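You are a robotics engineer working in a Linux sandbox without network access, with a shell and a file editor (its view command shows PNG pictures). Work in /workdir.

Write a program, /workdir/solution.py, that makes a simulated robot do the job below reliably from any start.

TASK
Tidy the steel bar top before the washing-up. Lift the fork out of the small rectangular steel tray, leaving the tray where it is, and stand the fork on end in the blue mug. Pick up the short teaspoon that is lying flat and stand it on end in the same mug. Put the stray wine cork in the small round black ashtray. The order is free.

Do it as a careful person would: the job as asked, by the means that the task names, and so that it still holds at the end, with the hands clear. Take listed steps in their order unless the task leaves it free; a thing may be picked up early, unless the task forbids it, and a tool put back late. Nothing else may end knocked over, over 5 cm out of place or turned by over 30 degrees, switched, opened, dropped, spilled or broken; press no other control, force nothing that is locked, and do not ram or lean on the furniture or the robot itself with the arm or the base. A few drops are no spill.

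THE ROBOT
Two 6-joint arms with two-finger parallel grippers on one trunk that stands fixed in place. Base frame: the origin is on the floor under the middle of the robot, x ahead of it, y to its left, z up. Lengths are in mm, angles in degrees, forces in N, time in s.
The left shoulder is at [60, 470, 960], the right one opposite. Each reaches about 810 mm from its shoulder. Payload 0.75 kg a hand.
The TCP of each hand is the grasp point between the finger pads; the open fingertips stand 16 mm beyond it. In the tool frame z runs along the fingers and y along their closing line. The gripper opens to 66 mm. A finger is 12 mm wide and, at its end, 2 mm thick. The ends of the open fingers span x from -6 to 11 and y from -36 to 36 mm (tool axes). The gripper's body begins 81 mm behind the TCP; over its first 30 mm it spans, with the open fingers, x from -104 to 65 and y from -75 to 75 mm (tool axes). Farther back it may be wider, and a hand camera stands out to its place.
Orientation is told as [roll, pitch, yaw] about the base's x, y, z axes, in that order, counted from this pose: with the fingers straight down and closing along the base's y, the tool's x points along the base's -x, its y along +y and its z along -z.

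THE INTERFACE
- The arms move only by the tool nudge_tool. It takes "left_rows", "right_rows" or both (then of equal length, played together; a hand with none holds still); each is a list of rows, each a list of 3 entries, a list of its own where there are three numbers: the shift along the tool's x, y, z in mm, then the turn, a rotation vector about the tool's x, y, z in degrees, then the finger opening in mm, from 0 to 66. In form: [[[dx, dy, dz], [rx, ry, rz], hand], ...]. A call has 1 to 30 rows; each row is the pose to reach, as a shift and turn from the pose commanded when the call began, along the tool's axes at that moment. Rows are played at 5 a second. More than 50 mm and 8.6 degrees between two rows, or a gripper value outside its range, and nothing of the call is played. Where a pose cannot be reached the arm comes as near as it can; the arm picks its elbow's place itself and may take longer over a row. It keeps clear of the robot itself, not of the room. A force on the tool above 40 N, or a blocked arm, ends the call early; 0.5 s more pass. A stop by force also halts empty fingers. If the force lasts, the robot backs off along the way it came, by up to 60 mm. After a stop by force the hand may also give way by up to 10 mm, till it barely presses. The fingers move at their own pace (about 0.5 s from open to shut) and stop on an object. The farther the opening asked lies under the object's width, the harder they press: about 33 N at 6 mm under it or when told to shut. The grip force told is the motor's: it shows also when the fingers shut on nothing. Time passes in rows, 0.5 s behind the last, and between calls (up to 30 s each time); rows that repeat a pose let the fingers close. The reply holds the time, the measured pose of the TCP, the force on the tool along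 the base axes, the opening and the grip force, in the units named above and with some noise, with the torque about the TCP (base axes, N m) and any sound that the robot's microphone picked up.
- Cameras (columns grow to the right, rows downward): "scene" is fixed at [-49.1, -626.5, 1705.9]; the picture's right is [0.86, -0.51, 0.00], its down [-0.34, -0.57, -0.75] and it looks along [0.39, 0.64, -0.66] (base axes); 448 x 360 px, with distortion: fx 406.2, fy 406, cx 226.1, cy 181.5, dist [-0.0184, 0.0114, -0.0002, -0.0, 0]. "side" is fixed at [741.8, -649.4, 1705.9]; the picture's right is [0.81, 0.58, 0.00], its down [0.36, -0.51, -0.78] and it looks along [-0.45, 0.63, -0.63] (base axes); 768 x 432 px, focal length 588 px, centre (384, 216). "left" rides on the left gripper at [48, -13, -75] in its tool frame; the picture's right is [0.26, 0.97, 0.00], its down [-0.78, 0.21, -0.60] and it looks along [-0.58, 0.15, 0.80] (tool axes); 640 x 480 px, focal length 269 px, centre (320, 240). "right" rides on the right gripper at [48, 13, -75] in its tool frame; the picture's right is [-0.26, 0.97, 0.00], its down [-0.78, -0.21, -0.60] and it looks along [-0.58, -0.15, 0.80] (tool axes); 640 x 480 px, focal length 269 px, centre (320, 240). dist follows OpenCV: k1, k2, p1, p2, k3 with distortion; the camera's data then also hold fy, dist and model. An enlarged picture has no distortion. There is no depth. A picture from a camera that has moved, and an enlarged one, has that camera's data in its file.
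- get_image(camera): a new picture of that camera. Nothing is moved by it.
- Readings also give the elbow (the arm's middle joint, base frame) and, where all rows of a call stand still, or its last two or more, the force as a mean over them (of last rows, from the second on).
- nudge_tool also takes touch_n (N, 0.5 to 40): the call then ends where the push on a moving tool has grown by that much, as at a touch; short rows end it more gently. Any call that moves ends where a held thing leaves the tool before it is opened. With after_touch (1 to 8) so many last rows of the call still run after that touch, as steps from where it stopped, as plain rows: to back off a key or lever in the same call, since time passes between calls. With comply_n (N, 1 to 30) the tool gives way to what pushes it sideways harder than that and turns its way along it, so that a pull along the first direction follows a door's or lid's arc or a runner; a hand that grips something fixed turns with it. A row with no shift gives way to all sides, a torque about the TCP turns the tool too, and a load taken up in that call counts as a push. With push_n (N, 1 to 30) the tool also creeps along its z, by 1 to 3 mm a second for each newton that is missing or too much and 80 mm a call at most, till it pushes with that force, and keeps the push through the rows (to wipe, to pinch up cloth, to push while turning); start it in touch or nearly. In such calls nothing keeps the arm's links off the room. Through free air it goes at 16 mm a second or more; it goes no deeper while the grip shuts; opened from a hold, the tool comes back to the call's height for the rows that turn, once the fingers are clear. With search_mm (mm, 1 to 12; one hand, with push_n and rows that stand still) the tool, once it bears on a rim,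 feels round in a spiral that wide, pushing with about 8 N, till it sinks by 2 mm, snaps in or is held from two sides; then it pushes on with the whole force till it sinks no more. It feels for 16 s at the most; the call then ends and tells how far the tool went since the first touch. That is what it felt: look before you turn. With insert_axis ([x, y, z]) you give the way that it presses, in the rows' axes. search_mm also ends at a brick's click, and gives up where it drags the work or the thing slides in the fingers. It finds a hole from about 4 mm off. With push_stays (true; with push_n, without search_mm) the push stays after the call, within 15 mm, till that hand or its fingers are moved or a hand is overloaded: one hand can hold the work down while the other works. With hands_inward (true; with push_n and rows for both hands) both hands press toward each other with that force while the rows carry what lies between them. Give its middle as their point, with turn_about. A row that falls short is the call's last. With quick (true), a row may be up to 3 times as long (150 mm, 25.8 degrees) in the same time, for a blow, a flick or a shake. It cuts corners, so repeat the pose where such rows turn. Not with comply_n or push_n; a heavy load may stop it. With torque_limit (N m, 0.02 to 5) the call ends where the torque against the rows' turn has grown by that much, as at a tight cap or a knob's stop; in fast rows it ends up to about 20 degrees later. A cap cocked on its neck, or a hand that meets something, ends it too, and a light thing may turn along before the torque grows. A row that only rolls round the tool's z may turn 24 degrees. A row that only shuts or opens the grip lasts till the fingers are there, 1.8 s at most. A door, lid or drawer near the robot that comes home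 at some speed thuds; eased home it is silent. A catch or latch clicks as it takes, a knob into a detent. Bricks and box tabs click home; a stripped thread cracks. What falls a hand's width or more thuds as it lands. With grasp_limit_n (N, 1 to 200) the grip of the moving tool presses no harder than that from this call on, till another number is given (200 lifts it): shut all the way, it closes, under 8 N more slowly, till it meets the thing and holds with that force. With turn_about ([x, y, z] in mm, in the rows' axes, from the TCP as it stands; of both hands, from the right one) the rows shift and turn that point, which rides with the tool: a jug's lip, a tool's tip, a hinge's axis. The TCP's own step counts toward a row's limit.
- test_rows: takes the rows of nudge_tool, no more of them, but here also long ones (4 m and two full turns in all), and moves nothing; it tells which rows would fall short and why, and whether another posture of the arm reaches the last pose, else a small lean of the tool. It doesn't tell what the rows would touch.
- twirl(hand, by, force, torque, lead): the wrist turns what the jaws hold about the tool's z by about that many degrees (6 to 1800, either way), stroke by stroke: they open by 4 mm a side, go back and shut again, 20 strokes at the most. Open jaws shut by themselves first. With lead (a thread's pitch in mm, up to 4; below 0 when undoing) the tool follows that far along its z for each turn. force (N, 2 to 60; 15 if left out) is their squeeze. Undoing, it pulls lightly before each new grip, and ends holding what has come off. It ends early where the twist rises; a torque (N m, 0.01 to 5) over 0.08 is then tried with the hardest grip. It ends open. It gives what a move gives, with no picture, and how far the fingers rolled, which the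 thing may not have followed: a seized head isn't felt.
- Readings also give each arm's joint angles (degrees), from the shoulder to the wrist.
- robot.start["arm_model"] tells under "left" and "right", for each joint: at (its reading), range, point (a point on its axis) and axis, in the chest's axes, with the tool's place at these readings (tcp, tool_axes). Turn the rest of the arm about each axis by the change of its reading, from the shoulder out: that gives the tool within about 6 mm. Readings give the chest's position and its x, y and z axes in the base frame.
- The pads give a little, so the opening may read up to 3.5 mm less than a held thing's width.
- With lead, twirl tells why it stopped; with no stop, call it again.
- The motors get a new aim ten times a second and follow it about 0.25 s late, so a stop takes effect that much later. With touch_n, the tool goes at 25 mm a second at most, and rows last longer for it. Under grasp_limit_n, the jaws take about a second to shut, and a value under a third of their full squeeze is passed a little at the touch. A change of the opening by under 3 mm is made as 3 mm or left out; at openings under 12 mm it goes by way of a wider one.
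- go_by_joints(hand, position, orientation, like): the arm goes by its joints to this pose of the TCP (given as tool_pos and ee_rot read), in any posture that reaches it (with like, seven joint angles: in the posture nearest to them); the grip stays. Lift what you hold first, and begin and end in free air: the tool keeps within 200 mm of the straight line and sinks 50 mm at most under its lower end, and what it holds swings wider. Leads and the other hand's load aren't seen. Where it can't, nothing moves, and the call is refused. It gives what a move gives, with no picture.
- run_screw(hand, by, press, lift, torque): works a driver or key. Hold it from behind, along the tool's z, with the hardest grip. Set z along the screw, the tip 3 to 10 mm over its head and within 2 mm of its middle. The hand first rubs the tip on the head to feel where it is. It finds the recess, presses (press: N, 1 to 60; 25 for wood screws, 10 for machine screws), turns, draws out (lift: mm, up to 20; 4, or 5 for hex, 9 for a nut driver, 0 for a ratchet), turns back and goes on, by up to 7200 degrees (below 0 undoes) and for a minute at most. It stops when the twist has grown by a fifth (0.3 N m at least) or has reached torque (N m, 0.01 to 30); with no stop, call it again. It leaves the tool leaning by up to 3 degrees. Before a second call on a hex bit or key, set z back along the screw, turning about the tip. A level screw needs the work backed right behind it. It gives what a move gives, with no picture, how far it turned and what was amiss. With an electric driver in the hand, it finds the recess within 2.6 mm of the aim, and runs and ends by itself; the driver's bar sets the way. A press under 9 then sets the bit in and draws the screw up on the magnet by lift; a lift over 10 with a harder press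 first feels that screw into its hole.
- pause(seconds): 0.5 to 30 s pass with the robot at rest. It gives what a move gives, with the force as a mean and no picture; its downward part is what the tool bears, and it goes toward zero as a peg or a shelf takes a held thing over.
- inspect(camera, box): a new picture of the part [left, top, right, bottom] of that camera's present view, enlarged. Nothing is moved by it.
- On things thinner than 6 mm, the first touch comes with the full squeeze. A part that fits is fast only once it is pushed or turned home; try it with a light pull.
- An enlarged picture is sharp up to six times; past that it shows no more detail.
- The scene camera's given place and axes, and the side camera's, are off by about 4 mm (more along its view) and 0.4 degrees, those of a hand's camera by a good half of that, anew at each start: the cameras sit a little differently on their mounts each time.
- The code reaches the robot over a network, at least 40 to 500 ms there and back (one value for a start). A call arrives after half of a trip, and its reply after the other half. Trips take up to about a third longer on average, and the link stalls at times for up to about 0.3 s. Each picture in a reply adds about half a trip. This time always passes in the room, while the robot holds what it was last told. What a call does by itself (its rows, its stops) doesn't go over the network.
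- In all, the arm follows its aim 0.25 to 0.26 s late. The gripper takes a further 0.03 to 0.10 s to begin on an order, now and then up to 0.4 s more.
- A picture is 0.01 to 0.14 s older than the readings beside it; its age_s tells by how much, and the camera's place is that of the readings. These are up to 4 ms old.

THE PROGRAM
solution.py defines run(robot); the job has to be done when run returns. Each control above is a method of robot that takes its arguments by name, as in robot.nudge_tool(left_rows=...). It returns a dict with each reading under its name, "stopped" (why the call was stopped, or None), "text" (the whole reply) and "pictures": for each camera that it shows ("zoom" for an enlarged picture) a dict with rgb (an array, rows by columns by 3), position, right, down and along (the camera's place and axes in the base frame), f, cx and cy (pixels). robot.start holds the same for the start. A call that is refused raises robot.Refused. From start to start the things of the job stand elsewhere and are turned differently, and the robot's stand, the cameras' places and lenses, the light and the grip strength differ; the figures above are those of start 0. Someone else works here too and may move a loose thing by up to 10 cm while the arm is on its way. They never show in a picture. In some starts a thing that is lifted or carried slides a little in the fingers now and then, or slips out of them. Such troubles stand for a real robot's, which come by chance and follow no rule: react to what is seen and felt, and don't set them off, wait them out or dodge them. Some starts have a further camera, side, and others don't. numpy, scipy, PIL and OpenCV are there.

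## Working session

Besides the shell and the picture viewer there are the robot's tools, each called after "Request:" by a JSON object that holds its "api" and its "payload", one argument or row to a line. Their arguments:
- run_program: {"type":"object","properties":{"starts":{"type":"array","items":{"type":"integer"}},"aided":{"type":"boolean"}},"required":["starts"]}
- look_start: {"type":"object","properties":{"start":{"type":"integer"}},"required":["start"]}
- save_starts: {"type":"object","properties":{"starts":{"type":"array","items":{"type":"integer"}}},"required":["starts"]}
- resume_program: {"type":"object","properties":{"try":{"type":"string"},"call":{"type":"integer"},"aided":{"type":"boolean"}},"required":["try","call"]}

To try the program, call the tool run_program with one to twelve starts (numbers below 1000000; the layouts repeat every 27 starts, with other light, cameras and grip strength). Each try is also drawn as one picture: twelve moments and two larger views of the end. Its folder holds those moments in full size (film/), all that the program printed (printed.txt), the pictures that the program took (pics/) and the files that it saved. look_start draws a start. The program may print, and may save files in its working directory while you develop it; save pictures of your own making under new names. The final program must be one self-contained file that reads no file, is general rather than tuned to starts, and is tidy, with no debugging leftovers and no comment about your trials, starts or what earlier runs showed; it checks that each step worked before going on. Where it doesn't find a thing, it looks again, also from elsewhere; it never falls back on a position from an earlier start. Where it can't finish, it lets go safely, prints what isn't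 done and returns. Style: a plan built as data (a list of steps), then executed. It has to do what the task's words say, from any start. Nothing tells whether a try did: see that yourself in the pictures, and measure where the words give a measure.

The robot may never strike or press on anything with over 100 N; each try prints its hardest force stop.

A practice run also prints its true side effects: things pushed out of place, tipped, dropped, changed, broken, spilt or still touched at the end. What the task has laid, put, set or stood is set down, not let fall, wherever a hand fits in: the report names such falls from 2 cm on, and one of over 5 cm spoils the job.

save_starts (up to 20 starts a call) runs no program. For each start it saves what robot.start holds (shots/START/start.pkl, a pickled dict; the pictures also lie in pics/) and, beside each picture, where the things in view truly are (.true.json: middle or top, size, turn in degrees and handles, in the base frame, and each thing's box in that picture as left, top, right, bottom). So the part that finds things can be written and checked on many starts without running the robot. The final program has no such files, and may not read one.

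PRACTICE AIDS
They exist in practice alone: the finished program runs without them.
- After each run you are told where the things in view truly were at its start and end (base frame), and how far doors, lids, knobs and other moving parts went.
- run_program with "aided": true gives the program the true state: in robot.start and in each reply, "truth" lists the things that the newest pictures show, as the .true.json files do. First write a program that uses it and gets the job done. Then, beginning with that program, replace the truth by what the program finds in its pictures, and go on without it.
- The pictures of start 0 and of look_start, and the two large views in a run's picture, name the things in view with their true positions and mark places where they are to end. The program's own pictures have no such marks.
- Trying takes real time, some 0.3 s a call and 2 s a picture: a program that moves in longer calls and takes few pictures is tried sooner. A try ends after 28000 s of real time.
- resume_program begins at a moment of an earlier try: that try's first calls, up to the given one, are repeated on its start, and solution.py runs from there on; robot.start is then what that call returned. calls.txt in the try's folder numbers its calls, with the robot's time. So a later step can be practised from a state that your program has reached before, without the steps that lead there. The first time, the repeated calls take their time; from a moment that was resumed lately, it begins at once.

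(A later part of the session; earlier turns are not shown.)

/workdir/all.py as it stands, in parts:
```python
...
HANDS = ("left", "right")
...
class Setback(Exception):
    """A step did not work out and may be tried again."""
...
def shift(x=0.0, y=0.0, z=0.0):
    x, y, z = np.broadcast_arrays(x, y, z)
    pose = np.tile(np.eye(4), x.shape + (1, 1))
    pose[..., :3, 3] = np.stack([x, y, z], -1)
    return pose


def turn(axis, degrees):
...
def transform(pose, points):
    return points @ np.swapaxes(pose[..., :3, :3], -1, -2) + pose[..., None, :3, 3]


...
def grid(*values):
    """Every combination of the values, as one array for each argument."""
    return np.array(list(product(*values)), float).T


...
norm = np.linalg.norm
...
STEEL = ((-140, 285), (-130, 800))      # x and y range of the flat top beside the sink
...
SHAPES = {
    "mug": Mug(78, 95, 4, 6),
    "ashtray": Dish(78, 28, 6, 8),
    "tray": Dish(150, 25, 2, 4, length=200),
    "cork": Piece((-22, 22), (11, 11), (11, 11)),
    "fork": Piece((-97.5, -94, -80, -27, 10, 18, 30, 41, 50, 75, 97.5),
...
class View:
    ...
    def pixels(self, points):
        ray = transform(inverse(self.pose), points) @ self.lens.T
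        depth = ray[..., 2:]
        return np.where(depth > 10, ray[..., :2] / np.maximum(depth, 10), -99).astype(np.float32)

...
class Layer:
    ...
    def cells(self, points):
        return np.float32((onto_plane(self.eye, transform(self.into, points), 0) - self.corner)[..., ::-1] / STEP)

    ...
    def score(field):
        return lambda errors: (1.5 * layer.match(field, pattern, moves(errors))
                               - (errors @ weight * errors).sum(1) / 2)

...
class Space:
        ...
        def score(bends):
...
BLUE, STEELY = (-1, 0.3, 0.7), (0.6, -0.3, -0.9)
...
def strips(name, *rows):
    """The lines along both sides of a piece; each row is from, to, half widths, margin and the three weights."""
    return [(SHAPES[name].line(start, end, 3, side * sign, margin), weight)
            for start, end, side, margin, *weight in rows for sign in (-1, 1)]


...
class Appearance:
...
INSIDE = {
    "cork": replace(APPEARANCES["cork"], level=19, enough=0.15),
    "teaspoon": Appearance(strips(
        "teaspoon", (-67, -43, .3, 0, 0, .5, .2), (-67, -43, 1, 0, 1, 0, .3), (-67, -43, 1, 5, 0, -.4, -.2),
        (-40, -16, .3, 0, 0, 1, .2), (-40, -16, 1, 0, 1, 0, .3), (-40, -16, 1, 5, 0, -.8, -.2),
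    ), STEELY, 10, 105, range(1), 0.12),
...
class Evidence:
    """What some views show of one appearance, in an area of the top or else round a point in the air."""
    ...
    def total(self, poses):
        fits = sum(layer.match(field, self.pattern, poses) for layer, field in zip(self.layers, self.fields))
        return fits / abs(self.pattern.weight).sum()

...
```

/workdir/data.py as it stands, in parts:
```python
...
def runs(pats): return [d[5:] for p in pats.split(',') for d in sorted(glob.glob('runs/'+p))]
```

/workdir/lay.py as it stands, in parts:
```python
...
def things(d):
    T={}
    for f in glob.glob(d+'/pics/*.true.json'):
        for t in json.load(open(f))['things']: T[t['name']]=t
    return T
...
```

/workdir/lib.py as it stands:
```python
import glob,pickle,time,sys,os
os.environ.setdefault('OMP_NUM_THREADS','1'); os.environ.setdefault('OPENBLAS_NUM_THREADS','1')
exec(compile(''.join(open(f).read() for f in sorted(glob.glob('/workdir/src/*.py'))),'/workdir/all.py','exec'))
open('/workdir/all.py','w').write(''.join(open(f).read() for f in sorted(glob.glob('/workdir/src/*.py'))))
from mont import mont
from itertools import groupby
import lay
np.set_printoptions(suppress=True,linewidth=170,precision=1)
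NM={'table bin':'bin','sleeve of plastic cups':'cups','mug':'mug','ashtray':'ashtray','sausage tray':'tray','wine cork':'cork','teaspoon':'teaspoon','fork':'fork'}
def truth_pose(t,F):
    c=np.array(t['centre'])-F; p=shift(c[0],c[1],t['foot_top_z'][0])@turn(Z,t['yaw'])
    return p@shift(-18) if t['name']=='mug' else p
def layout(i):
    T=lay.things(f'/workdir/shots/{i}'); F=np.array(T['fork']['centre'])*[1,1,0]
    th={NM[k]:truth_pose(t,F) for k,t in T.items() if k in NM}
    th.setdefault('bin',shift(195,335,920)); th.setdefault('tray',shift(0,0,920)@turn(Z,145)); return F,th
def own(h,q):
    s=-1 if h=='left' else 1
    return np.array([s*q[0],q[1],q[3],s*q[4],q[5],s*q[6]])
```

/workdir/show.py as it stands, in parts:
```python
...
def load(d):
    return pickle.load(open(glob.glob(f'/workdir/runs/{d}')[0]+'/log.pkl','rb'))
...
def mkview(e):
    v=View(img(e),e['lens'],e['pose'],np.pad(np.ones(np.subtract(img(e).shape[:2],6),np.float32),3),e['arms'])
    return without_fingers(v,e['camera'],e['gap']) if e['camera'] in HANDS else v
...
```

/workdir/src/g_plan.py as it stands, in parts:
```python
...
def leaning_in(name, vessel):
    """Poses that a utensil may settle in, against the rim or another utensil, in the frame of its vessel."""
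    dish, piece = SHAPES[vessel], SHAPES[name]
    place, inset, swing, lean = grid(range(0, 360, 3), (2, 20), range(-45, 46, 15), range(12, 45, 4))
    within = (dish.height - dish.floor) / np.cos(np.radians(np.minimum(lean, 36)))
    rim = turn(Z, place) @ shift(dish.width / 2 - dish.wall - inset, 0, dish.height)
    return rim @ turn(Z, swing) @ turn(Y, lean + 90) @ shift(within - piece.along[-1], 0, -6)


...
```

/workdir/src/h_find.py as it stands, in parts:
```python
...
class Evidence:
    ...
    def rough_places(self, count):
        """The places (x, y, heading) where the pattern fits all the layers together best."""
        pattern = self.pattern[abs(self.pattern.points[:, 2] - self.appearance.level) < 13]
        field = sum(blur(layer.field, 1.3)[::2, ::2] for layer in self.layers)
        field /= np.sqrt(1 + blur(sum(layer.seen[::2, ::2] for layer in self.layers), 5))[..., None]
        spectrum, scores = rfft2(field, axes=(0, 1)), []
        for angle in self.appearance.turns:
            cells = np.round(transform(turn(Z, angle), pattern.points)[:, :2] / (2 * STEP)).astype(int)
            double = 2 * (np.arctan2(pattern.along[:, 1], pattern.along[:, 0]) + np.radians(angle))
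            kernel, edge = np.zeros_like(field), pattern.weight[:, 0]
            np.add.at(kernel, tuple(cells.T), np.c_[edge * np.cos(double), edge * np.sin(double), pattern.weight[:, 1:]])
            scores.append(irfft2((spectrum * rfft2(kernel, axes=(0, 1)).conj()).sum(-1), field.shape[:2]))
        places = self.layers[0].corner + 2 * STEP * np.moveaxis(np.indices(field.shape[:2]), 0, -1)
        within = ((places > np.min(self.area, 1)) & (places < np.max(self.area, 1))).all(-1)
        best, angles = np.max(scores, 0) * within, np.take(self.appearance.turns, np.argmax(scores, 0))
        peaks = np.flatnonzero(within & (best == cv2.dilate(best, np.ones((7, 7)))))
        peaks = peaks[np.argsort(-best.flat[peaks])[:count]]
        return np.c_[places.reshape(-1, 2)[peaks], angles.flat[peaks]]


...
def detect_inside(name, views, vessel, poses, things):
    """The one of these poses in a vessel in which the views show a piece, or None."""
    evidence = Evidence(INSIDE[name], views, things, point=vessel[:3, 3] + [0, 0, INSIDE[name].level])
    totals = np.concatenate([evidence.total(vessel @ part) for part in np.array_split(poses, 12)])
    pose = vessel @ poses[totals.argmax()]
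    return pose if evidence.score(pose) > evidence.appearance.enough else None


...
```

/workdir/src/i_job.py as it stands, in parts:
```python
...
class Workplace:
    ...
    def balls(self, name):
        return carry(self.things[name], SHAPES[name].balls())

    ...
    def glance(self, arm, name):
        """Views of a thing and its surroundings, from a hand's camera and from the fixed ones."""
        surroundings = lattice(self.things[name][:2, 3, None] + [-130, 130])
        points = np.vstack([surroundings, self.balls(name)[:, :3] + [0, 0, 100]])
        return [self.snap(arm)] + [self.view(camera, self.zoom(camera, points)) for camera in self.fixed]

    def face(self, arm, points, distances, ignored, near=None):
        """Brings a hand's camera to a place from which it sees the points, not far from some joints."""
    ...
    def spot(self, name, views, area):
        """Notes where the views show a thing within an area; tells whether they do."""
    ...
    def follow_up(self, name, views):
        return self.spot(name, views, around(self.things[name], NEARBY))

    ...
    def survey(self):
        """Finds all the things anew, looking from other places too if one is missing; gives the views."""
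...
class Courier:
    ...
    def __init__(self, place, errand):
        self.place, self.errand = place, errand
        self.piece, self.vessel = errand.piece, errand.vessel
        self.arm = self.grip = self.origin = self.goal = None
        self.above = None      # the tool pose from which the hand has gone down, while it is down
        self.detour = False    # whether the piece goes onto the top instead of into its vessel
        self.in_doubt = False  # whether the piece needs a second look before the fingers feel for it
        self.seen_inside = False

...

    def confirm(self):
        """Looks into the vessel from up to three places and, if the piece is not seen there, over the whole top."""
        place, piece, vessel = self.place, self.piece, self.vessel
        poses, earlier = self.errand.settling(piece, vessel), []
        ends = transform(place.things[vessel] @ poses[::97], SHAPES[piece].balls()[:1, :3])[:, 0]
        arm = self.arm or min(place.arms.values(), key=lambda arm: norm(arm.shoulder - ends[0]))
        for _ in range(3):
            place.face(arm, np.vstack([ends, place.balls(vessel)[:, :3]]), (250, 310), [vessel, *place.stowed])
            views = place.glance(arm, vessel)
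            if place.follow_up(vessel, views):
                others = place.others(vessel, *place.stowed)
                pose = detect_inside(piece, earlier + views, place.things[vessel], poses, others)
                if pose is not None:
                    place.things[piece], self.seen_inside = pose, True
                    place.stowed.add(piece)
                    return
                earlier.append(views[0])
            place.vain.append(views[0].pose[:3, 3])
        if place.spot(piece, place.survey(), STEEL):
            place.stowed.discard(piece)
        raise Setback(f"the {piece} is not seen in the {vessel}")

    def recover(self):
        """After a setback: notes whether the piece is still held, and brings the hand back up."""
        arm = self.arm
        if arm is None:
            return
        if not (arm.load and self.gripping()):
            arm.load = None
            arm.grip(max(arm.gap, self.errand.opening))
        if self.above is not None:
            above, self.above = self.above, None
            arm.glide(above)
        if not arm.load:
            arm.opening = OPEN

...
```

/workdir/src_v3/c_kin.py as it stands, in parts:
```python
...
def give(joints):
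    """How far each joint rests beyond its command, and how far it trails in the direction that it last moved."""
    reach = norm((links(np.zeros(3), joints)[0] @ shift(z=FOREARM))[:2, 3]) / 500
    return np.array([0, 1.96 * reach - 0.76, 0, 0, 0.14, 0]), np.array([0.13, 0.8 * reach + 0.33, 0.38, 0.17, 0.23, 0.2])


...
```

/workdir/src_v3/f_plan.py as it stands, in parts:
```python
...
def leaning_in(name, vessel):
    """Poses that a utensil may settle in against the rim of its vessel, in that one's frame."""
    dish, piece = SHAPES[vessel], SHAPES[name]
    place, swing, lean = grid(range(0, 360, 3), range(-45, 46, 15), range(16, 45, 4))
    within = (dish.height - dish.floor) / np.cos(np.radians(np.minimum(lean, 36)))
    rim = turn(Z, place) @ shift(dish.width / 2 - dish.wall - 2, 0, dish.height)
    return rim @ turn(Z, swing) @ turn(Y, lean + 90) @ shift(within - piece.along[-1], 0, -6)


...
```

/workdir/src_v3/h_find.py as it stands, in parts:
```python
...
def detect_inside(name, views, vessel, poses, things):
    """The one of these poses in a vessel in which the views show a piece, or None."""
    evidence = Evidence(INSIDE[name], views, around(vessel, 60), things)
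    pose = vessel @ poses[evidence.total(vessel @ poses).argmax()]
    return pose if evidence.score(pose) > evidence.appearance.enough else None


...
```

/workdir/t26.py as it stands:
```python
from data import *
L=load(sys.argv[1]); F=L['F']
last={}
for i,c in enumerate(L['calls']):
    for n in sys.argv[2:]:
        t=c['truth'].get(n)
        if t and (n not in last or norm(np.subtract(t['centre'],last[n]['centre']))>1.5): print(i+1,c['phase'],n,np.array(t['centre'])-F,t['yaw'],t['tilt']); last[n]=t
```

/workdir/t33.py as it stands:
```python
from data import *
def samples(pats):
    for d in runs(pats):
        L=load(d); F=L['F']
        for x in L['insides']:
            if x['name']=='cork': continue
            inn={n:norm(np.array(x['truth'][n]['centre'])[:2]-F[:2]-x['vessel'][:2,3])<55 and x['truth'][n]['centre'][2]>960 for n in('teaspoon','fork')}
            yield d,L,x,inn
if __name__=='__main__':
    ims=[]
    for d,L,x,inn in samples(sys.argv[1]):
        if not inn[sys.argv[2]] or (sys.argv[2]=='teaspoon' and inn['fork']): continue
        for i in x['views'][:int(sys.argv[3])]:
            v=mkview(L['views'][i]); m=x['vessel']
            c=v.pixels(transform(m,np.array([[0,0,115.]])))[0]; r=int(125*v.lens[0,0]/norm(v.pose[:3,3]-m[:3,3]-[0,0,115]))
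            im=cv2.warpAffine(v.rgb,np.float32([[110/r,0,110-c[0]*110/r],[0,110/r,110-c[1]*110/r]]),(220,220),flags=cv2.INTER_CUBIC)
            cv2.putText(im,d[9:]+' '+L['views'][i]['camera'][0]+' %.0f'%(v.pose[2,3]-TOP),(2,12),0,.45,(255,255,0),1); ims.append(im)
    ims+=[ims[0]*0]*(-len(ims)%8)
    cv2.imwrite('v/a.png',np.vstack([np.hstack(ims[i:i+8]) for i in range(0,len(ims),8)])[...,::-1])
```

Request:
{"api": "run_program", "payload": {
  "starts": [19,22,23,26,27,28],
  "aided": true
}}

```text
start 19: the program ran to its end; ended at 243 s after 156 calls; force stops 0; side effects: none; picture: runs/012_start19/film.png
truly, at the start (base frame, mm): fork middle [470.0, -130.0, 935.0], turned 178.0 degrees; mug middle [587.0, 40.0, 968.0], turned 0.0 degrees; teaspoon middle [436.0, 44.0, 927.0], turned 12.0 degrees; wine cork middle [438.0, 170.0, 931.0], turned 21.0 degrees; ashtray middle [442.0, 262.0, 934.0], turned 147.0 degrees; cherry beer tap middle [520.0, 325.0, 1275.0], turned to -0.0 degrees (shut 0.0, open 50.0); sink spout middle [652.0, -502.0, 1035.0], turned to -26.0 degrees (shut -42.0, open 42.0); dark beer tap middle [520.0, 435.0, 1275.0], turned to 0.0 degrees (shut 0.0, open 50.0); sleeve of plastic cups middle [575.0, 350.0, 1020.0], turned 0.0 degrees; sausage tray middle [470.0, -130.0, 932.0], turned 145.0 degrees
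truly, at the end (base frame, mm): fork middle [584.0, 62.0, 1007.0], turned -127.0 degrees; mug middle [587.0, 40.0, 968.0], turned 0.0 degrees; teaspoon middle [590.0, 33.0, 988.0], turned 103.0 degrees; wine cork middle [443.0, 265.0, 939.0], turned 26.0 degrees; ashtray middle [442.0, 262.0, 934.0], turned 148.0 degrees; dark beer tap middle [520.0, 435.0, 1275.0], turned to 0.0 degrees (shut 0.0, open 50.0); cherry beer tap middle [520.0, 325.0, 1275.0], turned to -0.0 degrees (shut 0.0, open 50.0); white beer tap middle [520.0, 635.0, 1275.0], turned to -0.0 degrees (shut 0.0, open 50.0); sleeve of plastic cups middle [575.0, 350.0, 1020.0], turned 0.0 degrees; sink spout middle [652.0, -502.0, 1035.0], turned to -26.0 degrees (shut -42.0, open 42.0); spray bottle trigger middle [675.0, 413.0, 1113.0], turned to -0.0 degrees (shut 0.0, open 20.0); amber beer tap middle [520.0, 790.0, 1275.0], turned to 0.0 degrees (shut 0.0, open 50.0); spray bottle middle [685.0, 385.0, 1039.0], turned -70.0 degrees
truly, parts that move: cherry beer tap turns from 0 (shut) to 50 (open) degrees: -0 at the start, -0 to -0 on the way, -0 at the end; sink spout turns from -42 (shut) to 42 (open) degrees: -26 at the start, -26 to -26 on the way, -26 at the end; dark beer tap turns from 0 (shut) to 50 (open) degrees: 0 at the start, 0 to 0 on the way, 0 at the end; white beer tap turns from 0 (shut) to 50 (open) degrees: -0 at the start, -0 to -0 on the way, -0 at the end; spray bottle trigger turns from 0 (shut) to 20 (open) degrees: -0 at the start, -0 to -0 on the way, -0 at the end; amber beer tap turns from 0 (shut) to 50 (open) degrees: 0 at the start, 0 to 0 on the way, 0 at the end; hot tap turns from 0 (shut) to 180 (open) degrees: 0 at the start, 0 to 0 on the way, 0 at the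 end
cork inside 0.27
teaspoon inside 0.16
fork inside 0.27
cpu 44 calls 156

start 22: the program ran to its end; ended at 232 s after 151 calls; force stops 0; side effects: none; picture: runs/012_start22/film.png
truly, at the start (base frame, mm): fork middle [420.0, -230.0, 935.0], turned 178.0 degrees; mug middle [628.0, -69.0, 968.0], turned -27.0 degrees; teaspoon middle [406.0, -74.0, 927.0], turned -177.0 degrees; wine cork middle [392.0, -24.0, 931.0], turned 4.0 degrees; ashtray middle [418.0, 186.0, 934.0], turned 8.0 degrees; white beer tap middle [470.0, 535.0, 1275.0], turned to -0.0 degrees (shut 0.0, open 50.0); dark beer tap middle [470.0, 335.0, 1275.0], turned to 0.0 degrees (shut 0.0, open 50.0); sausage tray middle [420.0, -230.0, 932.0], turned 145.0 degrees; cherry beer tap middle [470.0, 225.0, 1275.0], turned to -0.0 degrees (shut 0.0, open 50.0); sleeve of plastic cups middle [525.0, 250.0, 1020.0], turned 0.0 degrees; spray bottle trigger middle [625.0, 313.0, 1113.0], turned to -0.0 degrees (shut 0.0, open 20.0); spray bottle middle [635.0, 285.0, 1039.0], turned -70.0 degrees
truly, at the end (base frame, mm): fork middle [632.0, -55.0, 1011.0], turned -164.0 degrees; mug middle [628.0, -69.0, 968.0], turned -27.0 degrees; teaspoon middle [635.0, -54.0, 991.0], turned -155.0 degrees; wine cork middle [413.0, 187.0, 939.0], turned 64.0 degrees; ashtray middle [417.0, 187.0, 934.0], turned 8.0 degrees; white beer tap middle [470.0, 535.0, 1275.0], turned to -0.0 degrees (shut 0.0, open 50.0); dark beer tap middle [470.0, 335.0, 1275.0], turned to 0.0 degrees (shut 0.0, open 50.0); cherry beer tap middle [470.0, 225.0, 1275.0], turned to -0.0 degrees (shut 0.0, open 50.0); sleeve of plastic cups middle [525.0, 250.0, 1020.0], turned 0.0 degrees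; sink spout middle [602.0, -602.0, 1035.0], turned to -26.0 degrees (shut -42.0, open 42.0); sausage tray middle [420.0, -235.0, 932.0], turned 143.0 degrees; spray bottle middle [635.0, 285.0, 1039.0], turned -70.0 degrees
truly, parts that move: white beer tap turns from 0 (shut) to 50 (open) degrees: -0 at the start, -0 to -0 on the way, -0 at the end; dark beer tap turns from 0 (shut) to 50 (open) degrees: 0 at the start, 0 to 0 on the way, 0 at the end; cherry beer tap turns from 0 (shut) to 50 (open) degrees: -0 at the start, -0 to -0 on the way, -0 at the end; spray bottle trigger turns from 0 (shut) to 20 (open) degrees: -0 at the start, -0 to -0 on the way, -0 at the end; sink spout turns from -42 (shut) to 42 (open) degrees: -26 at the start, -26 to -26 on the way, -26 at the end; hot tap turns from 0 (shut) to 180 (open) degrees: 0 at the start, 0 to 0 on the way, 0 at the end
cork inside 0.3
teaspoon inside 0.15
fork inside 0.17
cpu 44 calls 151

start 23: the program ran to its end; ended at 858 s after 375 calls; force stops 0; side effects: none; picture: runs/012_start23/film.png
truly, at the start (base frame, mm): fork middle [470.0, -180.0, 935.0], turned 178.0 degrees; mug middle [587.0, -10.0, 968.0], turned 0.0 degrees; teaspoon middle [421.0, -2.0, 927.0], turned 160.0 degrees; wine cork middle [486.0, 259.0, 931.0], turned 94.0 degrees; ashtray middle [388.0, 139.0, 934.0], turned 64.0 degrees; dark beer tap middle [520.0, 385.0, 1275.0], turned to 0.0 degrees (shut 0.0, open 50.0); cherry beer tap middle [520.0, 275.0, 1275.0], turned to -0.0 degrees (shut 0.0, open 50.0); sleeve of plastic cups middle [575.0, 300.0, 1020.0], turned 0.0 degrees; sink spout middle [652.0, -552.0, 1035.0], turned to -26.0 degrees (shut -42.0, open 42.0); spray bottle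 trigger middle [675.0, 363.0, 1113.0], turned to -0.0 degrees (shut 0.0, open 20.0); sausage tray middle [470.0, -180.0, 932.0], turned 145.0 degrees; spray bottle middle [685.0, 335.0, 1039.0], turned -70.0 degrees
truly, at the end (base frame, mm): fork middle [579.0, -7.0, 1023.0], turned -167.0 degrees; mug middle [587.0, -10.0, 968.0], turned 0.0 degrees; teaspoon middle [598.0, -2.0, 994.0], turned -120.0 degrees; wine cork middle [381.0, 139.0, 939.0], turned 62.0 degrees; ashtray middle [387.0, 139.0, 934.0], turned 64.0 degrees; dark beer tap middle [520.0, 385.0, 1275.0], turned to 0.0 degrees (shut 0.0, open 50.0); cherry beer tap middle [520.0, 275.0, 1275.0], turned to -0.0 degrees (shut 0.0, open 50.0); sleeve of plastic cups middle [575.0, 300.0, 1020.0], turned 0.0 degrees; sink spout middle [652.0, -552.0, 1035.0], turned to -26.0 degrees (shut -42.0, open 42.0); sausage tray middle [470.0, -180.0, 932.0], turned 145.0 degrees
truly, parts that move: dark beer tap turns from 0 (shut) to 50 (open) degrees: 0 at the start, 0 to 0 on the way, 0 at the end; cherry beer tap turns from 0 (shut) to 50 (open) degrees: -0 at the start, -0 to -0 on the way, -0 at the end; sink spout turns from -42 (shut) to 42 (open) degrees: -26 at the start, -26 to -26 on the way, -26 at the end; spray bottle trigger turns from 0 (shut) to 20 (open) degrees: -0 at the start, -0 to -0 on the way, -0 at the end; hot tap turns from 0 (shut) to 180 (open) degrees: 0 at the start, 0 to 0 on the way, 0 at the end; white beer tap turns from 0 (shut) to 50 (open) degrees: -0 at the start, -0 to -0 on the way, -0 at the end; amber beer tap turns from 0 (shut) to 50 (open) degrees: 0 at the start, 0 to 0 on the way, 0 at the end
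cork inside 0.26
teaspoon inside 0.22
fork inside 0.11
fork inside 0.09
fork inside 0.1
Setback: [195 survey] the fork is not seen in the mug
fork inside 0.1
fork inside 0.1
fork inside 0.08
Setback: [222 survey] the fork is not seen in the mug
fork inside 0.12
fork inside 0.13
fork inside 0.13
Setback: [251 survey] the fork is not seen in the mug
fork inside 0.09
fork inside 0.12
fork inside 0.12
Setback: [280 survey] the fork is not seen in the mug
fork inside 0.13
fork inside 0.13
fork inside 0.13
Setback: [307 survey] the fork is not seen in the mug
fork inside 0.11
fork inside 0.13
fork inside 0.11
Setback: [338 survey] the fork is not seen in the mug
fork inside 0.09
fork inside 0.11
fork inside 0.1
Setback: [365 survey] the fork is not seen in the mug
fork inside 0.13
fork inside 0.14
cpu 203 calls 375

start 26: the program ran to its end; ended at 477 s after 275 calls; force stops 0; side effects: none; picture: runs/012_start26/film.png
truly, at the start (base frame, mm): fork middle [420.0, -130.0, 935.0], turned 178.0 degrees; mug middle [551.0, 58.0, 968.0], turned -178.0 degrees; teaspoon middle [370.0, 30.0, 927.0], turned -180.0 degrees; wine cork middle [452.0, 135.0, 931.0], turned -3.0 degrees; ashtray middle [334.0, 277.0, 934.0], turned -154.0 degrees; cherry beer tap middle [470.0, 325.0, 1275.0], turned to -0.0 degrees (shut 0.0, open 50.0); dark beer tap middle [470.0, 435.0, 1275.0], turned to 0.0 degrees (shut 0.0, open 50.0); sleeve of plastic cups middle [525.0, 350.0, 1020.0], turned 0.0 degrees; sink spout middle [602.0, -502.0, 1035.0], turned to -26.0 degrees (shut -42.0, open 42.0); table bin middle [615.0, 205.0, 1005.0], turned 0.0 degrees; hot tap middle [679.0, -481.0, 967.0], turned to 0.0 degrees (shut 0.0, open 180.0); sausage tray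 middle [420.0, -130.0, 932.0], turned 145.0 degrees; spray bottle middle [635.0, 385.0, 1039.0], turned -70.0 degrees; cold tap middle [679.0, -607.0, 967.0], turned to -0.0 degrees (shut 0.0, open 180.0)
truly, at the end (base frame, mm): fork middle [564.0, 56.0, 1024.0], turned 54.0 degrees; mug middle [551.0, 58.0, 968.0], turned -178.0 degrees; teaspoon middle [590.0, 69.0, 990.0], turned 142.0 degrees; wine cork middle [334.0, 280.0, 939.0], turned 3.0 degrees; ashtray middle [334.0, 282.0, 934.0], turned -153.0 degrees; dark beer tap middle [470.0, 435.0, 1275.0], turned to 0.0 degrees (shut 0.0, open 50.0); cherry beer tap middle [470.0, 325.0, 1275.0], turned to -0.0 degrees (shut 0.0, open 50.0); white beer tap middle [470.0, 635.0, 1275.0], turned to -0.0 degrees (shut 0.0, open 50.0); sleeve of plastic cups middle [525.0, 350.0, 1020.0], turned 0.0 degrees; sink spout middle [602.0, -502.0, 1035.0], turned to -26.0 degrees (shut -42.0, open 42.0); spray bottle middle [635.0, 385.0, 1039.0], turned -70.0 degrees; hot tap middle [679.0, -481.0, 967.0], turned to 0.0 degrees (shut 0.0, open 180.0); sausage tray middle [421.0, -125.0, 932.0], turned 146.0 degrees
truly, parts that move: cherry beer tap turns from 0 (shut) to 50 (open) degrees: -0 at the start, -0 to -0 on the way, -0 at the end; dark beer tap turns from 0 (shut) to 50 (open) degrees: 0 at the start, 0 to 0 on the way, 0 at the end; sink spout turns from -42 (shut) to 42 (open) degrees: -26 at the start, -26 to -26 on the way, -26 at the end; hot tap turns from 0 (shut) to 180 (open) degrees: 0 at the start, 0 to 0 on the way, 0 at the end; cold tap turns from 0 (shut) to 180 (open) degrees: -0 at the start, -0 to -0 on the way, -0 at the end; white beer tap turns from 0 (shut) to 50 (open) degrees: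 -0 at the start, -0 to -0 on the way, -0 at the end; amber beer tap turns from 0 (shut) to 50 (open) degrees: 0 at the start, 0 to 0 on the way, 0 at the end; spray bottle trigger turns from 0 (shut) to 20 (open) degrees: -0 at the start, -0 to -0 on the way, -0 at the end
cork inside 0.31
teaspoon inside 0.17
fork inside 0.08
fork inside 0.09
fork inside 0.08
Setback: [207 survey] the fork is not seen in the mug
fork inside 0.12
fork inside 0.11
fork inside 0.11
Setback: [234 survey] the fork is not seen in the mug
fork inside 0.08
fork inside 0.1
fork inside 0.13
Setback: [261 survey] the fork is not seen in the mug
fork inside 0.12
fork inside 0.11
fork inside 0.15
cpu 129 calls 275

start 27: the program ran to its end; ended at 325 s after 198 calls; force stops 0; side effects: none; picture: runs/012_start27/film.png
truly, at the start (base frame, mm): fork middle [420.0, -180.0, 935.0], turned 178.0 degrees; mug middle [621.0, -10.0, 968.0], turned 84.0 degrees; teaspoon middle [367.0, 0.0, 927.0], turned 172.0 degrees; wine cork middle [310.0, 82.0, 931.0], turned 46.0 degrees; ashtray middle [342.0, 320.0, 934.0], turned 47.0 degrees; cherry beer tap middle [470.0, 275.0, 1275.0], turned to -0.0 degrees (shut 0.0, open 50.0); dark beer tap middle [470.0, 385.0, 1275.0], turned to 0.0 degrees (shut 0.0, open 50.0); sink spout middle [602.0, -552.0, 1035.0], turned to -26.0 degrees (shut -42.0, open 42.0); sleeve of plastic cups middle [525.0, 300.0, 1020.0], turned 0.0 degrees; sausage tray middle [420.0, -180.0, 932.0], turned 145.0 degrees; table bin middle [615.0, 155.0, 1005.0], turned 0.0 degrees; hot tap middle [679.0, -531.0, 967.0], turned to 0.0 degrees (shut 0.0, open 180.0); spray bottle trigger middle [625.0, 363.0, 1113.0], turned to -0.0 degrees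 (shut 0.0, open 20.0)
truly, at the end (base frame, mm): fork middle [595.0, -33.0, 1006.0], turned 18.0 degrees; mug middle [623.0, -7.0, 968.0], turned 83.0 degrees; teaspoon middle [613.0, -31.0, 982.0], turned 53.0 degrees; wine cork middle [340.0, 319.0, 939.0], turned -3.0 degrees; ashtray middle [341.0, 320.0, 934.0], turned 48.0 degrees; dark beer tap middle [470.0, 385.0, 1275.0], turned to 0.0 degrees (shut 0.0, open 50.0); white beer tap middle [470.0, 585.0, 1275.0], turned to -0.0 degrees (shut 0.0, open 50.0); cherry beer tap middle [470.0, 275.0, 1275.0], turned to -0.0 degrees (shut 0.0, open 50.0); sleeve of plastic cups middle [525.0, 300.0, 1020.0], turned 0.0 degrees; amber beer tap middle [470.0, 740.0, 1275.0], turned to 0.0 degrees (shut 0.0, open 50.0); sink spout middle [602.0, -552.0, 1035.0], turned to -26.0 degrees (shut -42.0, open 42.0); spray bottle trigger middle [625.0, 363.0, 1113.0], turned to -0.0 degrees (shut 0.0, open 20.0); sausage tray middle [420.0, -181.0, 932.0], turned 145.0 degrees; spray bottle middle [635.0, 335.0, 1039.0], turned -70.0 degrees; hot tap middle [679.0, -531.0, 967.0], turned to 0.0 degrees (shut 0.0, open 180.0)
truly, parts that move: cherry beer tap turns from 0 (shut) to 50 (open) degrees: -0 at the start, -0 to -0 on the way, -0 at the end; dark beer tap turns from 0 (shut) to 50 (open) degrees: 0 at the start, 0 to 0 on the way, 0 at the end; sink spout turns from -42 (shut) to 42 (open) degrees: -26 at the start, -26 to -26 on the way, -26 at the end; hot tap turns from 0 (shut) to 180 (open) degrees: 0 at the start, 0 to 0 on the way, 0 at the end; spray bottle trigger turns from 0 (shut) to 20 (open) degrees: -0 at the start, -0 to -0 on the way, -0 at the end; white beer tap turns from 0 (shut) to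 50 (open) degrees: -0 at the start, -0 to -0 on the way, -0 at the end; amber beer tap turns from 0 (shut) to 50 (open) degrees: 0 at the start, 0 to 0 on the way, 0 at the end
Setback: [33 approach cork] the cork is not seen under the hand
cork inside 0.28
teaspoon inside 0.13
fork inside 0.24
cpu 60 calls 198

start 28: the program ran to its end; ended at 314 s after 197 calls; force stops 0; side effects: none; picture: runs/012_start28/film.png
truly, at the start (base frame, mm): fork middle [520.0, -130.0, 935.0], turned 178.0 degrees; mug middle [635.0, 57.0, 968.0], turned 6.0 degrees; teaspoon middle [473.0, 60.0, 927.0], turned 14.0 degrees; wine cork middle [513.0, 135.0, 931.0], turned 87.0 degrees; ashtray middle [412.0, 231.0, 934.0], turned 125.0 degrees; dark beer tap middle [570.0, 435.0, 1275.0], turned to 0.0 degrees (shut 0.0, open 50.0); cherry beer tap middle [570.0, 325.0, 1275.0], turned to -0.0 degrees (shut 0.0, open 50.0); white beer tap middle [570.0, 635.0, 1275.0], turned to -0.0 degrees (shut 0.0, open 50.0); sleeve of plastic cups middle [625.0, 350.0, 1020.0], turned 0.0 degrees; sink spout middle [702.0, -502.0, 1035.0], turned to -26.0 degrees (shut -42.0, open 42.0); spray bottle trigger middle [725.0, 413.0, 1113.0], turned to -0.0 degrees (shut 0.0, open 20.0)
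truly, at the end (base frame, mm): fork middle [638.0, 49.0, 1011.0], turned 155.0 degrees; mug middle [635.0, 57.0, 968.0], turned 6.0 degrees; teaspoon middle [639.0, 45.0, 991.0], turned 157.0 degrees; wine cork middle [412.0, 232.0, 939.0], turned -27.0 degrees; ashtray middle [413.0, 237.0, 934.0], turned 124.0 degrees; dark beer tap middle [570.0, 435.0, 1275.0], turned to 0.0 degrees (shut 0.0, open 50.0); cherry beer tap middle [570.0, 325.0, 1275.0], turned to -0.0 degrees (shut 0.0, open 50.0); white beer tap middle [570.0, 635.0, 1275.0], turned to -0.0 degrees (shut 0.0, open 50.0); sleeve of plastic cups middle [625.0, 350.0, 1020.0], turned 0.0 degrees; sink spout middle [702.0, -502.0, 1035.0], turned to -26.0 degrees (shut -42.0, open 42.0); spray bottle trigger middle [725.0, 413.0, 1113.0], turned to -0.0 degrees (shut 0.0, open 20.0)
truly, parts that move: dark beer tap turns from 0 (shut) to 50 (open) degrees: 0 at the start, 0 to 0 on the way, 0 at the end; cherry beer tap turns from 0 (shut) to 50 (open) degrees: -0 at the start, -0 to -0 on the way, -0 at the end; white beer tap turns from 0 (shut) to 50 (open) degrees: -0 at the start, -0 to -0 on the way, -0 at the end; sink spout turns from -42 (shut) to 42 (open) degrees: -26 at the start, -26 to -26 on the way, -26 at the end; spray bottle trigger turns from 0 (shut) to 20 (open) degrees: -0 at the start, -0 to -0 on the way, -0 at the end; hot tap turns from 0 (shut) to 180 (open) degrees: 0 at the start, 0 to 0 on the way, 0 at the end
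Setback: [34 approach cork] the cork is not seen under the hand
cork inside 0.24
teaspoon inside 0.23
fork inside 0.24
cpu 46 calls 197
```

```bash
cd /workdir && cat > t43.py <<'E'
from data import *
ims=[]
for d in runs(sys.argv[1]):
    L=load(d); X_=[x for x in L['insides'] if x['name']=='fork']
    print(d,{k:X_[-1]['truth'][n][k] for n in ('fork',) for k in ('centre','yaw','tilt')},{k:X_[-1]['truth']['teaspoon'][k] for k in ('centre','yaw','tilt')})
    for x in X_[:6]:
        hv=[i for i in x['views'] if L['views'][i]['camera'] in HANDS]; v=mkview(L['views'][hv[-1]]); m=x['vessel']
        c=v.pixels(transform(m,np.array([[0,0,120.]])))[0]; r=int(135*v.lens[0,0]/norm(v.pose[:3,3]-m[:3,3]-[0,0,115])); S=150
        ims.append(cv2.warpAffine(v.rgb,np.float32([[S/r,0,S-c[0]*S/r],[0,S/r,S-c[1]*S/r]]),(2*S,2*S),flags=cv2.INTER_CUBIC))
ims+=[ims[0]*0]*(-len(ims)%6)
cv2.imwrite('v/a.png',np.vstack([np.hstack(ims[i:i+6]) for i in range(0,len(ims),6)])[...,::-1])
E
python t43.py '012_start23,012_start26'; python t26.py 012_start22 tray; python t26.py 012_start26 tray ashtray; python t26.py 012_start28 ashtray; python t26.py 012_start27 mug
```

```text
012_start23 {'centre': [579.0, -7.0, 1023.0], 'yaw': -167.0, 'tilt': 89} {'centre': [598.0, -2.0, 994.0], 'yaw': -120.0, 'tilt': 81}
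012_start26 {'centre': [564.0, 56.0, 1024.0], 'yaw': 54.0, 'tilt': 98} {'centre': [590.0, 69.0, 990.0], 'yaw': 142.0, 'tilt': 81}
1 find_bar tray [  0.   0. 932.] 145.0 0
126 take fork tray [  0.  -5. 932.] 143.0 0
1 find_bar tray [  0.   0. 932.] 145.0 0
1 find_bar ashtray [-86. 407. 934.] -154.0 0
60 release cork ashtray [-86. 411. 934.] -153.0 0
158 take fork tray [  1.   5. 932.] 146.0 0
1 find_bar ashtray [-108.  361.  934.] 125.0 0
69 release cork ashtray [-106.  367.  934.] 124.0 0
1 find_bar mug [201. 170. 968.] 84.0 0
185 lower fork mug [203. 173. 968.] 83.0 0
```

View /workdir/v/a.png

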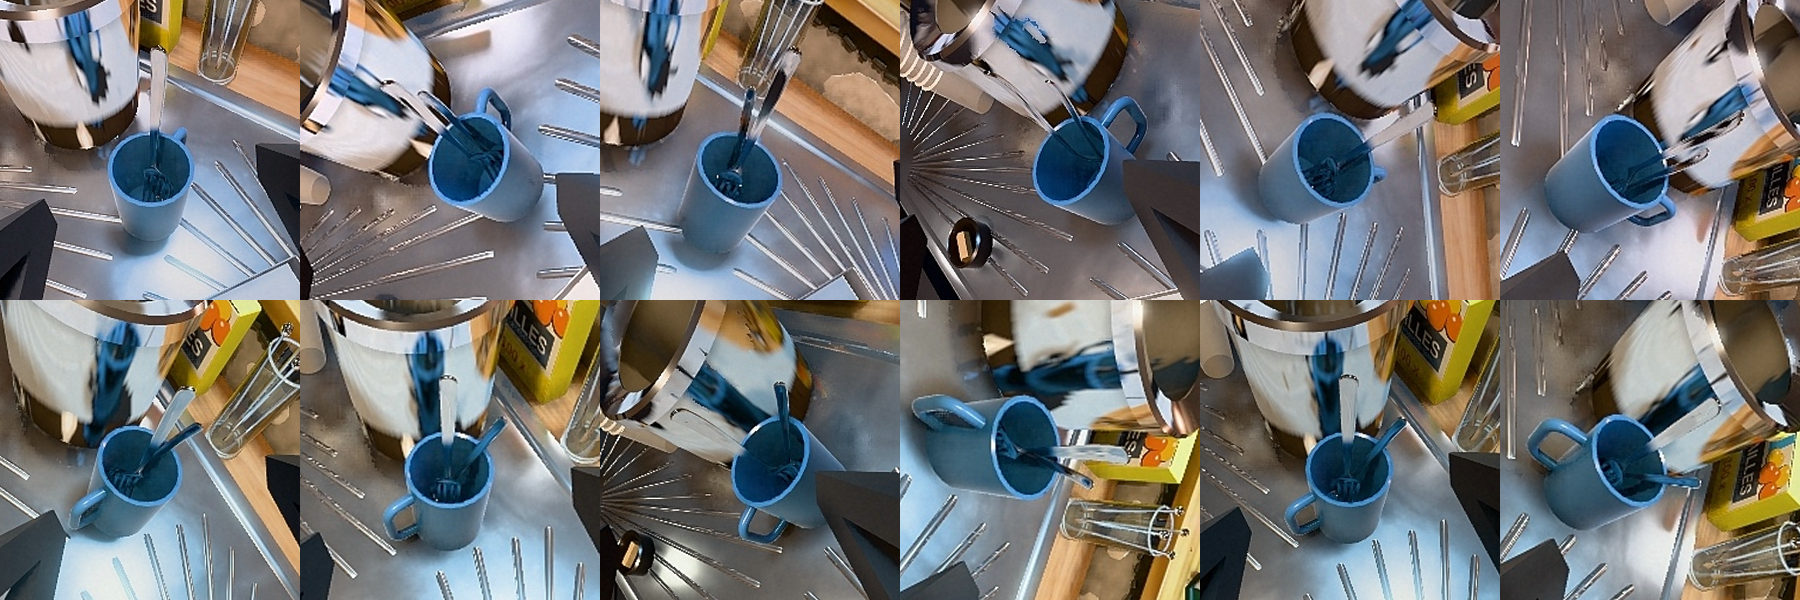

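```bash
cd /workdir && cat > t44.py <<'E'
from t33 import *
name='fork'
def family(name,rows):
    dish,piece=SHAPES['mug'],SHAPES[name]
    place,inset,swing,lean=np.hstack([grid(*r) for r in rows])
    within=(dish.height-dish.floor)/np.cos(np.radians(np.minimum(lean,36)))
    rim=turn(Z,place)@shift(dish.width/2-dish.wall-inset,0,dish.height)
    return rim@turn(Z,swing)@turn(Y,lean+90)@shift(within-piece.along[-1],0,-6)
R0=(range(0,360,3),[2],range(-45,46,15),range(16,45,4))
FAM={'rim':family(name,[R0]),'up':family(name,[R0,(range(0,360,8),[6,14,22,30],range(-90,91,30),range(0,21,4))])}
print({k:len(v) for k,v in FAM.items()})
def ap(*w):
    rows=[(-94,-49,.3,0),(-94,-49,1,0),(-94,-49,1,5),(-46,-4,.3,0),(-46,-4,1,0),(-46,-4,1,5)]
    return Appearance(strips('fork',*[(*r,*x) for r,x in zip(rows,w)]),STEELY,10,125,range(1),.14)
AS={'init':INSIDE['fork'],'edge':ap((0,0,0),(1,0,.3),(0,0,-.3),(0,0,0),(1,0,.3),(0,0,-.3))}
def one(d):
    out=[]; n=0
    for d,L,x,inn in samples(d):
        n+=1
        if n>7: break
        ids=[i for i in x['views'] if L['views'][i]['camera']!='side']; r={}
        for k,A in AS.items():
            E=Evidence(A,[mkview(L['views'][i]) for i in ids],x['things'],point=x['vessel'][:3,3]+[0,0,A.level])
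            for f,P in FAM.items():
                P=x['vessel']@P; P=P[np.concatenate([E.total(p) for p in np.array_split(P,12)]).argmax()]; tc=np.array(x['truth'][name]['centre'])-L['F']+[2,1.3,0]
                r[k,f]=(E.score(P),norm((P@shift(0,0,8))[:2,3]-tc[:2]))
        out.append((d[9:],len(ids),inn[name],inn['teaspoon'],r))
    return out
R=sum(Pool(2).map(one,runs(sys.argv[1]),1),[])
for k in R[0][4]:
    print(k,'pos',' '.join(f'{r[0]}/{r[1]}:'+'%.2f(%.0f)'%r[4][k] for r in R if r[2]))
    print('     neg',' '.join('%.2f'%r[4][k][0] for r in sorted((r for r in R if not r[2]),key=lambda r:-r[4][k][0])[:10]))
E
time python t44.py '011*,012*'; python show.py 012_start22 'take fork'; python show.py 012_start28 'lower cork' 'release cork'
```

```text
{'rim': 6720, 'up': 14280}
('init', 'rim') pos 18/2:0.18(14) 18/2:0.16(9) 20/2:0.11(40) 20/2:0.11(41) 21/2:0.34(4) 21/2:0.31(4) 24/2:0.17(3) 24/2:0.10(1) 25/2:0.19(12) 25/2:0.16(15) 19/2:0.20(7) 22/2:0.17(13) 23/2:0.10(22) 23/3:0.08(30) 23/4:0.10(45) 23/2:0.10(30) 23/3:0.10(30) 23/4:0.08(25) 26/2:0.11(38) 26/3:0.10(39) 26/4:0.08(39) 26/2:0.14(38) 26/3:0.08(29) 26/4:0.10(39) 27/2:0.27(1) 28/2:0.24(15)
     neg 0.14 0.14 0.13 0.12 0.12 0.12 0.12 0.11 0.11 0.11
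('init', 'up') pos 18/2:0.18(14) 18/2:0.16(9) 20/2:0.15(6) 20/2:0.13(10) 21/2:0.34(4) 21/2:0.31(4) 24/2:0.17(3) 24/2:0.10(1) 25/2:0.19(12) 25/2:0.16(15) 19/2:0.20(7) 22/2:0.17(13) 23/2:0.10(22) 23/3:0.08(30) 23/4:0.09(20) 23/2:0.10(6) 23/3:0.10(30) 23/4:0.08(25) 26/2:0.11(38) 26/3:0.12(34) 26/4:0.09(20) 26/2:0.14(38) 26/3:0.12(27) 26/4:0.11(2) 27/2:0.27(1) 28/2:0.24(15)
     neg 0.20 0.19 0.17 0.17 0.16 0.15 0.15 0.13 0.13 0.13
('edge', 'rim') pos 18/2:0.13(14) 18/2:0.15(9) 20/2:0.14(36) 20/2:0.16(36) 21/2:0.27(4) 21/2:0.22(5) 24/2:0.17(1) 24/2:0.14(35) 25/2:0.14(12) 25/2:0.15(12) 19/2:0.17(5) 22/2:0.16(13) 23/2:0.15(46) 23/3:0.10(29) 23/4:0.12(45) 23/2:0.19(22) 23/3:0.14(22) 23/4:0.11(31) 26/2:0.12(33) 26/3:0.11(24) 26/4:0.12(32) 26/2:0.11(38) 26/3:0.11(24) 26/4:0.12(24) 27/2:0.22(1) 28/2:0.23(15)
     neg 0.16 0.15 0.15 0.14 0.14 0.14 0.13 0.13 0.13 0.13
('edge', 'up') pos 18/2:0.13(9) 18/2:0.15(9) 20/2:0.19(1) 20/2:0.22(2) 21/2:0.27(4) 21/2:0.22(5) 24/2:0.17(1) 24/2:0.14(35) 25/2:0.14(12) 25/2:0.15(12) 19/2:0.17(5) 22/2:0.16(13) 23/2:0.15(46) 23/3:0.12(3) 23/4:0.15(2) 23/2:0.19(22) 23/3:0.14(22) 23/4:0.12(1) 26/2:0.12(11) 26/3:0.13(26) 26/4:0.14(33) 26/2:0.11(11) 26/3:0.14(3) 26/4:0.16(3) 27/2:0.22(1) 28/2:0.23(15)
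     neg 0.18 0.17 0.16 0.15 0.15 0.14 0.14 0.13 0.13 0.13
119 take fork r 6 tcp [ 41.4   3.2 964.3] err [-0.1  1.2 -0.7] F [3. 2. 7.] gap 30.6  (array([  0.,   0., 935.]), 178.0, 0)
120 take fork r 5 tcp [ 41.    1.1 946.5] err [-0.5 -0.9 -0.5] F [1. 2. 6.] gap 30.6  (array([  0.,   0., 935.]), 178.0, 0)
121 take fork r 1 tcp [ 41.2   1.2 943.7] err [ 0.2  0.1 -2.9] F [3. 2. 6.] gap 30.6  (array([  0.,   0., 935.]), 178.0, 0)
122 take fork r 1 tcp [ 41.4   1.3 940.5] err [ 0.2  0.1 -3.2] F [3. 3. 8.] gap 30.6  (array([  0.,   0., 935.]), 178.0, 0)
123 take fork r 1 tcp [ 41.7   1.5 940.5] err [ 0.3  0.2 -0. ] F [-1.  2.  9.] gap 30.3  (array([  0.,   0., 935.]), 178.0, 0)
124 take fork r 1 tcp [ 42.6   1.1 940. ] err [ 0.9 -0.4 -0.5] F [ 4.  3. 16.] gap 30.3  (array([  1.,   0., 935.]), 178.0, 0)
125 take fork r 1 tcp [ 42.7   1.2 940.5] err [0.1 0.1 0.5] F [-11.  -6.  -1.] gap 30.9  (array([  1.,   0., 935.]), 178.0, 0)
126 take fork r 1 tcp [ 42.1   0.8 940.5] err [-0.6 -0.4 -0. ] F [-9. -4.  0.] gap 9.0  (array([  0.,  -1., 935.]), 180.0, 0)
127 take fork r 8 tcp [ 43.3  -1.2 995.2] err [ 1.1 -2.1 -0.3] F [ -2.  -1. -10.] gap 9.0  (array([  1.,  -2., 990.]), 179.0, 0)
128 take fork get_image {'camera': 'right'}
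58 lower cork l 6 tcp [-105.4  363.1  967.8] err [-0.6 -0.5  1.2] F [ 3. -2.  7.] gap 18.4  (array([-107.,  363.,  965.]), -26.0, 165)
59 lower cork l 5 tcp [-105.   363.8  956.2] err [-0.2  0.1  0.2] F [ 2. -3.  6.] gap 18.4  (array([-107.,  364.,  953.]), -26.0, 165)
60 lower cork l 1 tcp [-105.1  363.8  953.2] err [-0.1  0.  -3. ] F [ 3. -3.  7.] gap 18.4  (array([-106.,  364.,  951.]), -26.0, 165)
61 lower cork l 1 tcp [-104.8  363.6  951.5] err [ 0.3 -0.2 -1.8] F [ 2. -3.  7.] gap 18.4  (array([-106.,  364.,  948.]), -26.0, 165)
62 lower cork l 1 tcp [-104.8  364.5  947. ] err [-0.1  0.9 -4.5] F [ 3. -3.  6.] gap 18.4  (array([-106.,  364.,  945.]), -26.0, 165)
63 lower cork l 1 tcp [-104.1  364.   945.8] err [ 0.7 -0.5 -1.2] F [ 3. -3. 10.] gap 18.4  (array([-106.,  364.,  943.]), -26.0, 165)
64 lower cork l 1 tcp [-103.9  364.3  945.5] err [ 0.2  0.2 -0.3] F [10. -6. 19.] gap 18.4  (array([-106.,  364.,  943.]), -26.0, 165)
65 lower cork l 1 tcp [-104.2  364.5  945.5] err [-0.3  0.2 -0. ] F [-3.  1.  2.] gap 18.4  (array([-106.,  364.,  943.]), -26.0, 165)
66 lower cork get_image {'camera': 'left'}
67 lower cork inspect {'camera': 'scene', 'box': [215, 131, 337, 229]}
68 lower cork inspect {'camera': 'side', 'box': [160, 254, 478, 432]}
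69 release co l 1 tcp [-105.1  364.7  946. ] err [-0.9  0.2  0.5] F [-5.  4.  1.] gap 31.4  (array([-108.,  362.,  939.]), -26.0, 140)
70 release co l 6 tcp [-105.2  365.2  971.4] err [-0.1  0.5 -0.6] F [ -1.   0. -10.] gap 31.6  (array([-108.,  362.,  939.]), -27.0, 140)
71 release co l 7 tcp [-105.1  363.8 1020.4] err [ 0.  -0.9  0.4] F [-1. -0. -9.] gap 31.6  (array([-108.,  362.,  939.]), -27.0, 140)
real	1m17.958s
user	2m2.680s
sys	0m29.034s
```

```bash
cd /workdir && python t26.py 012_start27 cork | head -4; python t26.py 012_start28 cork | head -4; python - <<'E'
p='src/g_plan.py'; s=open(p).read()
s=s.replace('''    """Poses that a utensil may settle in, against the rim or another utensil, in the frame of its vessel."""
    dish, piece = SHAPES[vessel], SHAPES[name]
    place, inset, swing, lean = grid(range(0, 360, 3), (2, 20), range(-45, 46, 15), range(12, 45, 4))
''','''    """Poses that a utensil may settle in against the rim of its vessel, in that one's frame."""
    dish, piece = SHAPES[vessel], SHAPES[name]
    place, swing, lean = grid(range(0, 360, 3), range(-45, 46, 15), range(16, 45, 4))
''').replace("dish.wall - inset, 0","dish.wall - 2, 0")
open(p,'w').write(s)
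p='src/h_find.py'; s=open(p).read()
s=s.replace('''    totals = np.concatenate([evidence.total(vessel @ part) for part in np.array_split(poses, 12)])
    pose = vessel @ poses[totals.argmax()]
''','''    pose = vessel @ poses[evidence.total(vessel @ poses).argmax()]
''')
s=s.replace('''            kernel, edge = np.zeros_like(field), pattern.weight[:, 0]
            np.add.at(kernel, tuple(cells.T), np.c_[edge * np.cos(double), edge * np.sin(double), pattern.weight[:, 1:]])
''','''            kernel, edge, rest = np.zeros_like(field), pattern.weight[:, 0], pattern.weight[:, 1:]
            np.add.at(kernel, tuple(cells.T), np.c_[edge * np.cos(double), edge * np.sin(double), rest])
''')
open(p,'w').write(s)
p='src/c_kin.py'; s=open(p).read()
s=s.replace('''    return np.array([0, 1.96 * reach - 0.76, 0, 0, 0.14, 0]), np.array([0.13, 0.8 * reach + 0.33, 0.38, 0.17, 0.23, 0.2])
''','''    sag, play = [0, 1.96 * reach - 0.76, 0, 0, 0.14, 0], [0.13, 0.8 * reach + 0.33, 0.38, 0.17, 0.23, 0.2]
    return np.array(sag), np.array(play)
''')
open(p,'w').write(s)
p='src/i_job.py'; s=open(p).read()
a=s.index('    def confirm(self):'); b=s.index('    def recover(self):')
s=s[:a]+'''    def look_inside(self):
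        """Looks into the vessel from up to three places; gives the pose in which the piece is seen there, or None."""
        place, piece, vessel = self.place, self.piece, self.vessel
        poses, earlier = self.errand.settling(piece, vessel), []
        ends = transform(place.things[vessel] @ poses[::97], SHAPES[piece].balls()[:1, :3])[:, 0]
        arm = self.arm or min(place.arms.values(), key=lambda arm: norm(arm.shoulder - ends[0]))
        for _ in range(3):
            place.face(arm, np.vstack([ends, place.balls(vessel)[:, :3]]), (250, 310), [vessel, *place.stowed])
            views = place.glance(arm, vessel)
            if place.follow_up(vessel, views):
                others = place.others(vessel, *place.stowed)
                pose = detect_inside(piece, earlier + views, place.things[vessel], poses, others)
                if pose is not None:
                    return pose
                earlier.append(views[0])
            place.vain.append(views[0].pose[:3, 3])
        return None

    def confirm(self):
        """The piece has to be seen in its vessel or, having been let go in there, to lie nowhere else on the top."""
        place, pose = self.place, self.look_inside()
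        if pose is not None:
            place.things[self.piece] = pose
            place.stowed.add(self.piece)
        elif self.piece in place.stowed and place.spot(self.piece, place.survey(), STEEL):
            place.stowed.remove(self.piece)
        self.confirmed = self.piece in place.stowed
        if not self.confirmed:
            raise Setback(f"the {self.piece} is not in the {self.vessel}")

'''+s[b:]
s=s.replace("self.seen_inside","self.confirmed")
open(p,'w').write(s)
E
./build.sh log; awk 'length>120{print FILENAME": "FNR": "length}' src/*.py; python dry.py 54 58
```

```text
1 find_bar cork [-110.  262.  931.] 46.0 0
30 approach cork cork [-49. 242. 931.] -44.0 174
53 take cork cork [-51. 240. 931.] -44.0 173
54 take cork cork [-50. 240. 992.] -44.0 173
1 find_bar cork [ -7. 265. 931.] 87.0 0
31 approach cork cork [-69. 281. 931.] -33.0 175
51 take cork cork [-68. 283. 935.] -34.0 165
52 take cork cork [-67. 283. 990.] -34.0 165
54 cl tl* tr fr rows 726 minc 19 hi 225 flips 2 21s 
55 cl tl fr* fl rows 717 minc 14 hi 226 flips 0 12s 
56 cl tr fr rows 660 minc 14 hi 222 flips 0 12s 
57 cl tr fr rows 607 minc 12 hi 226 flips 0 12s 
```

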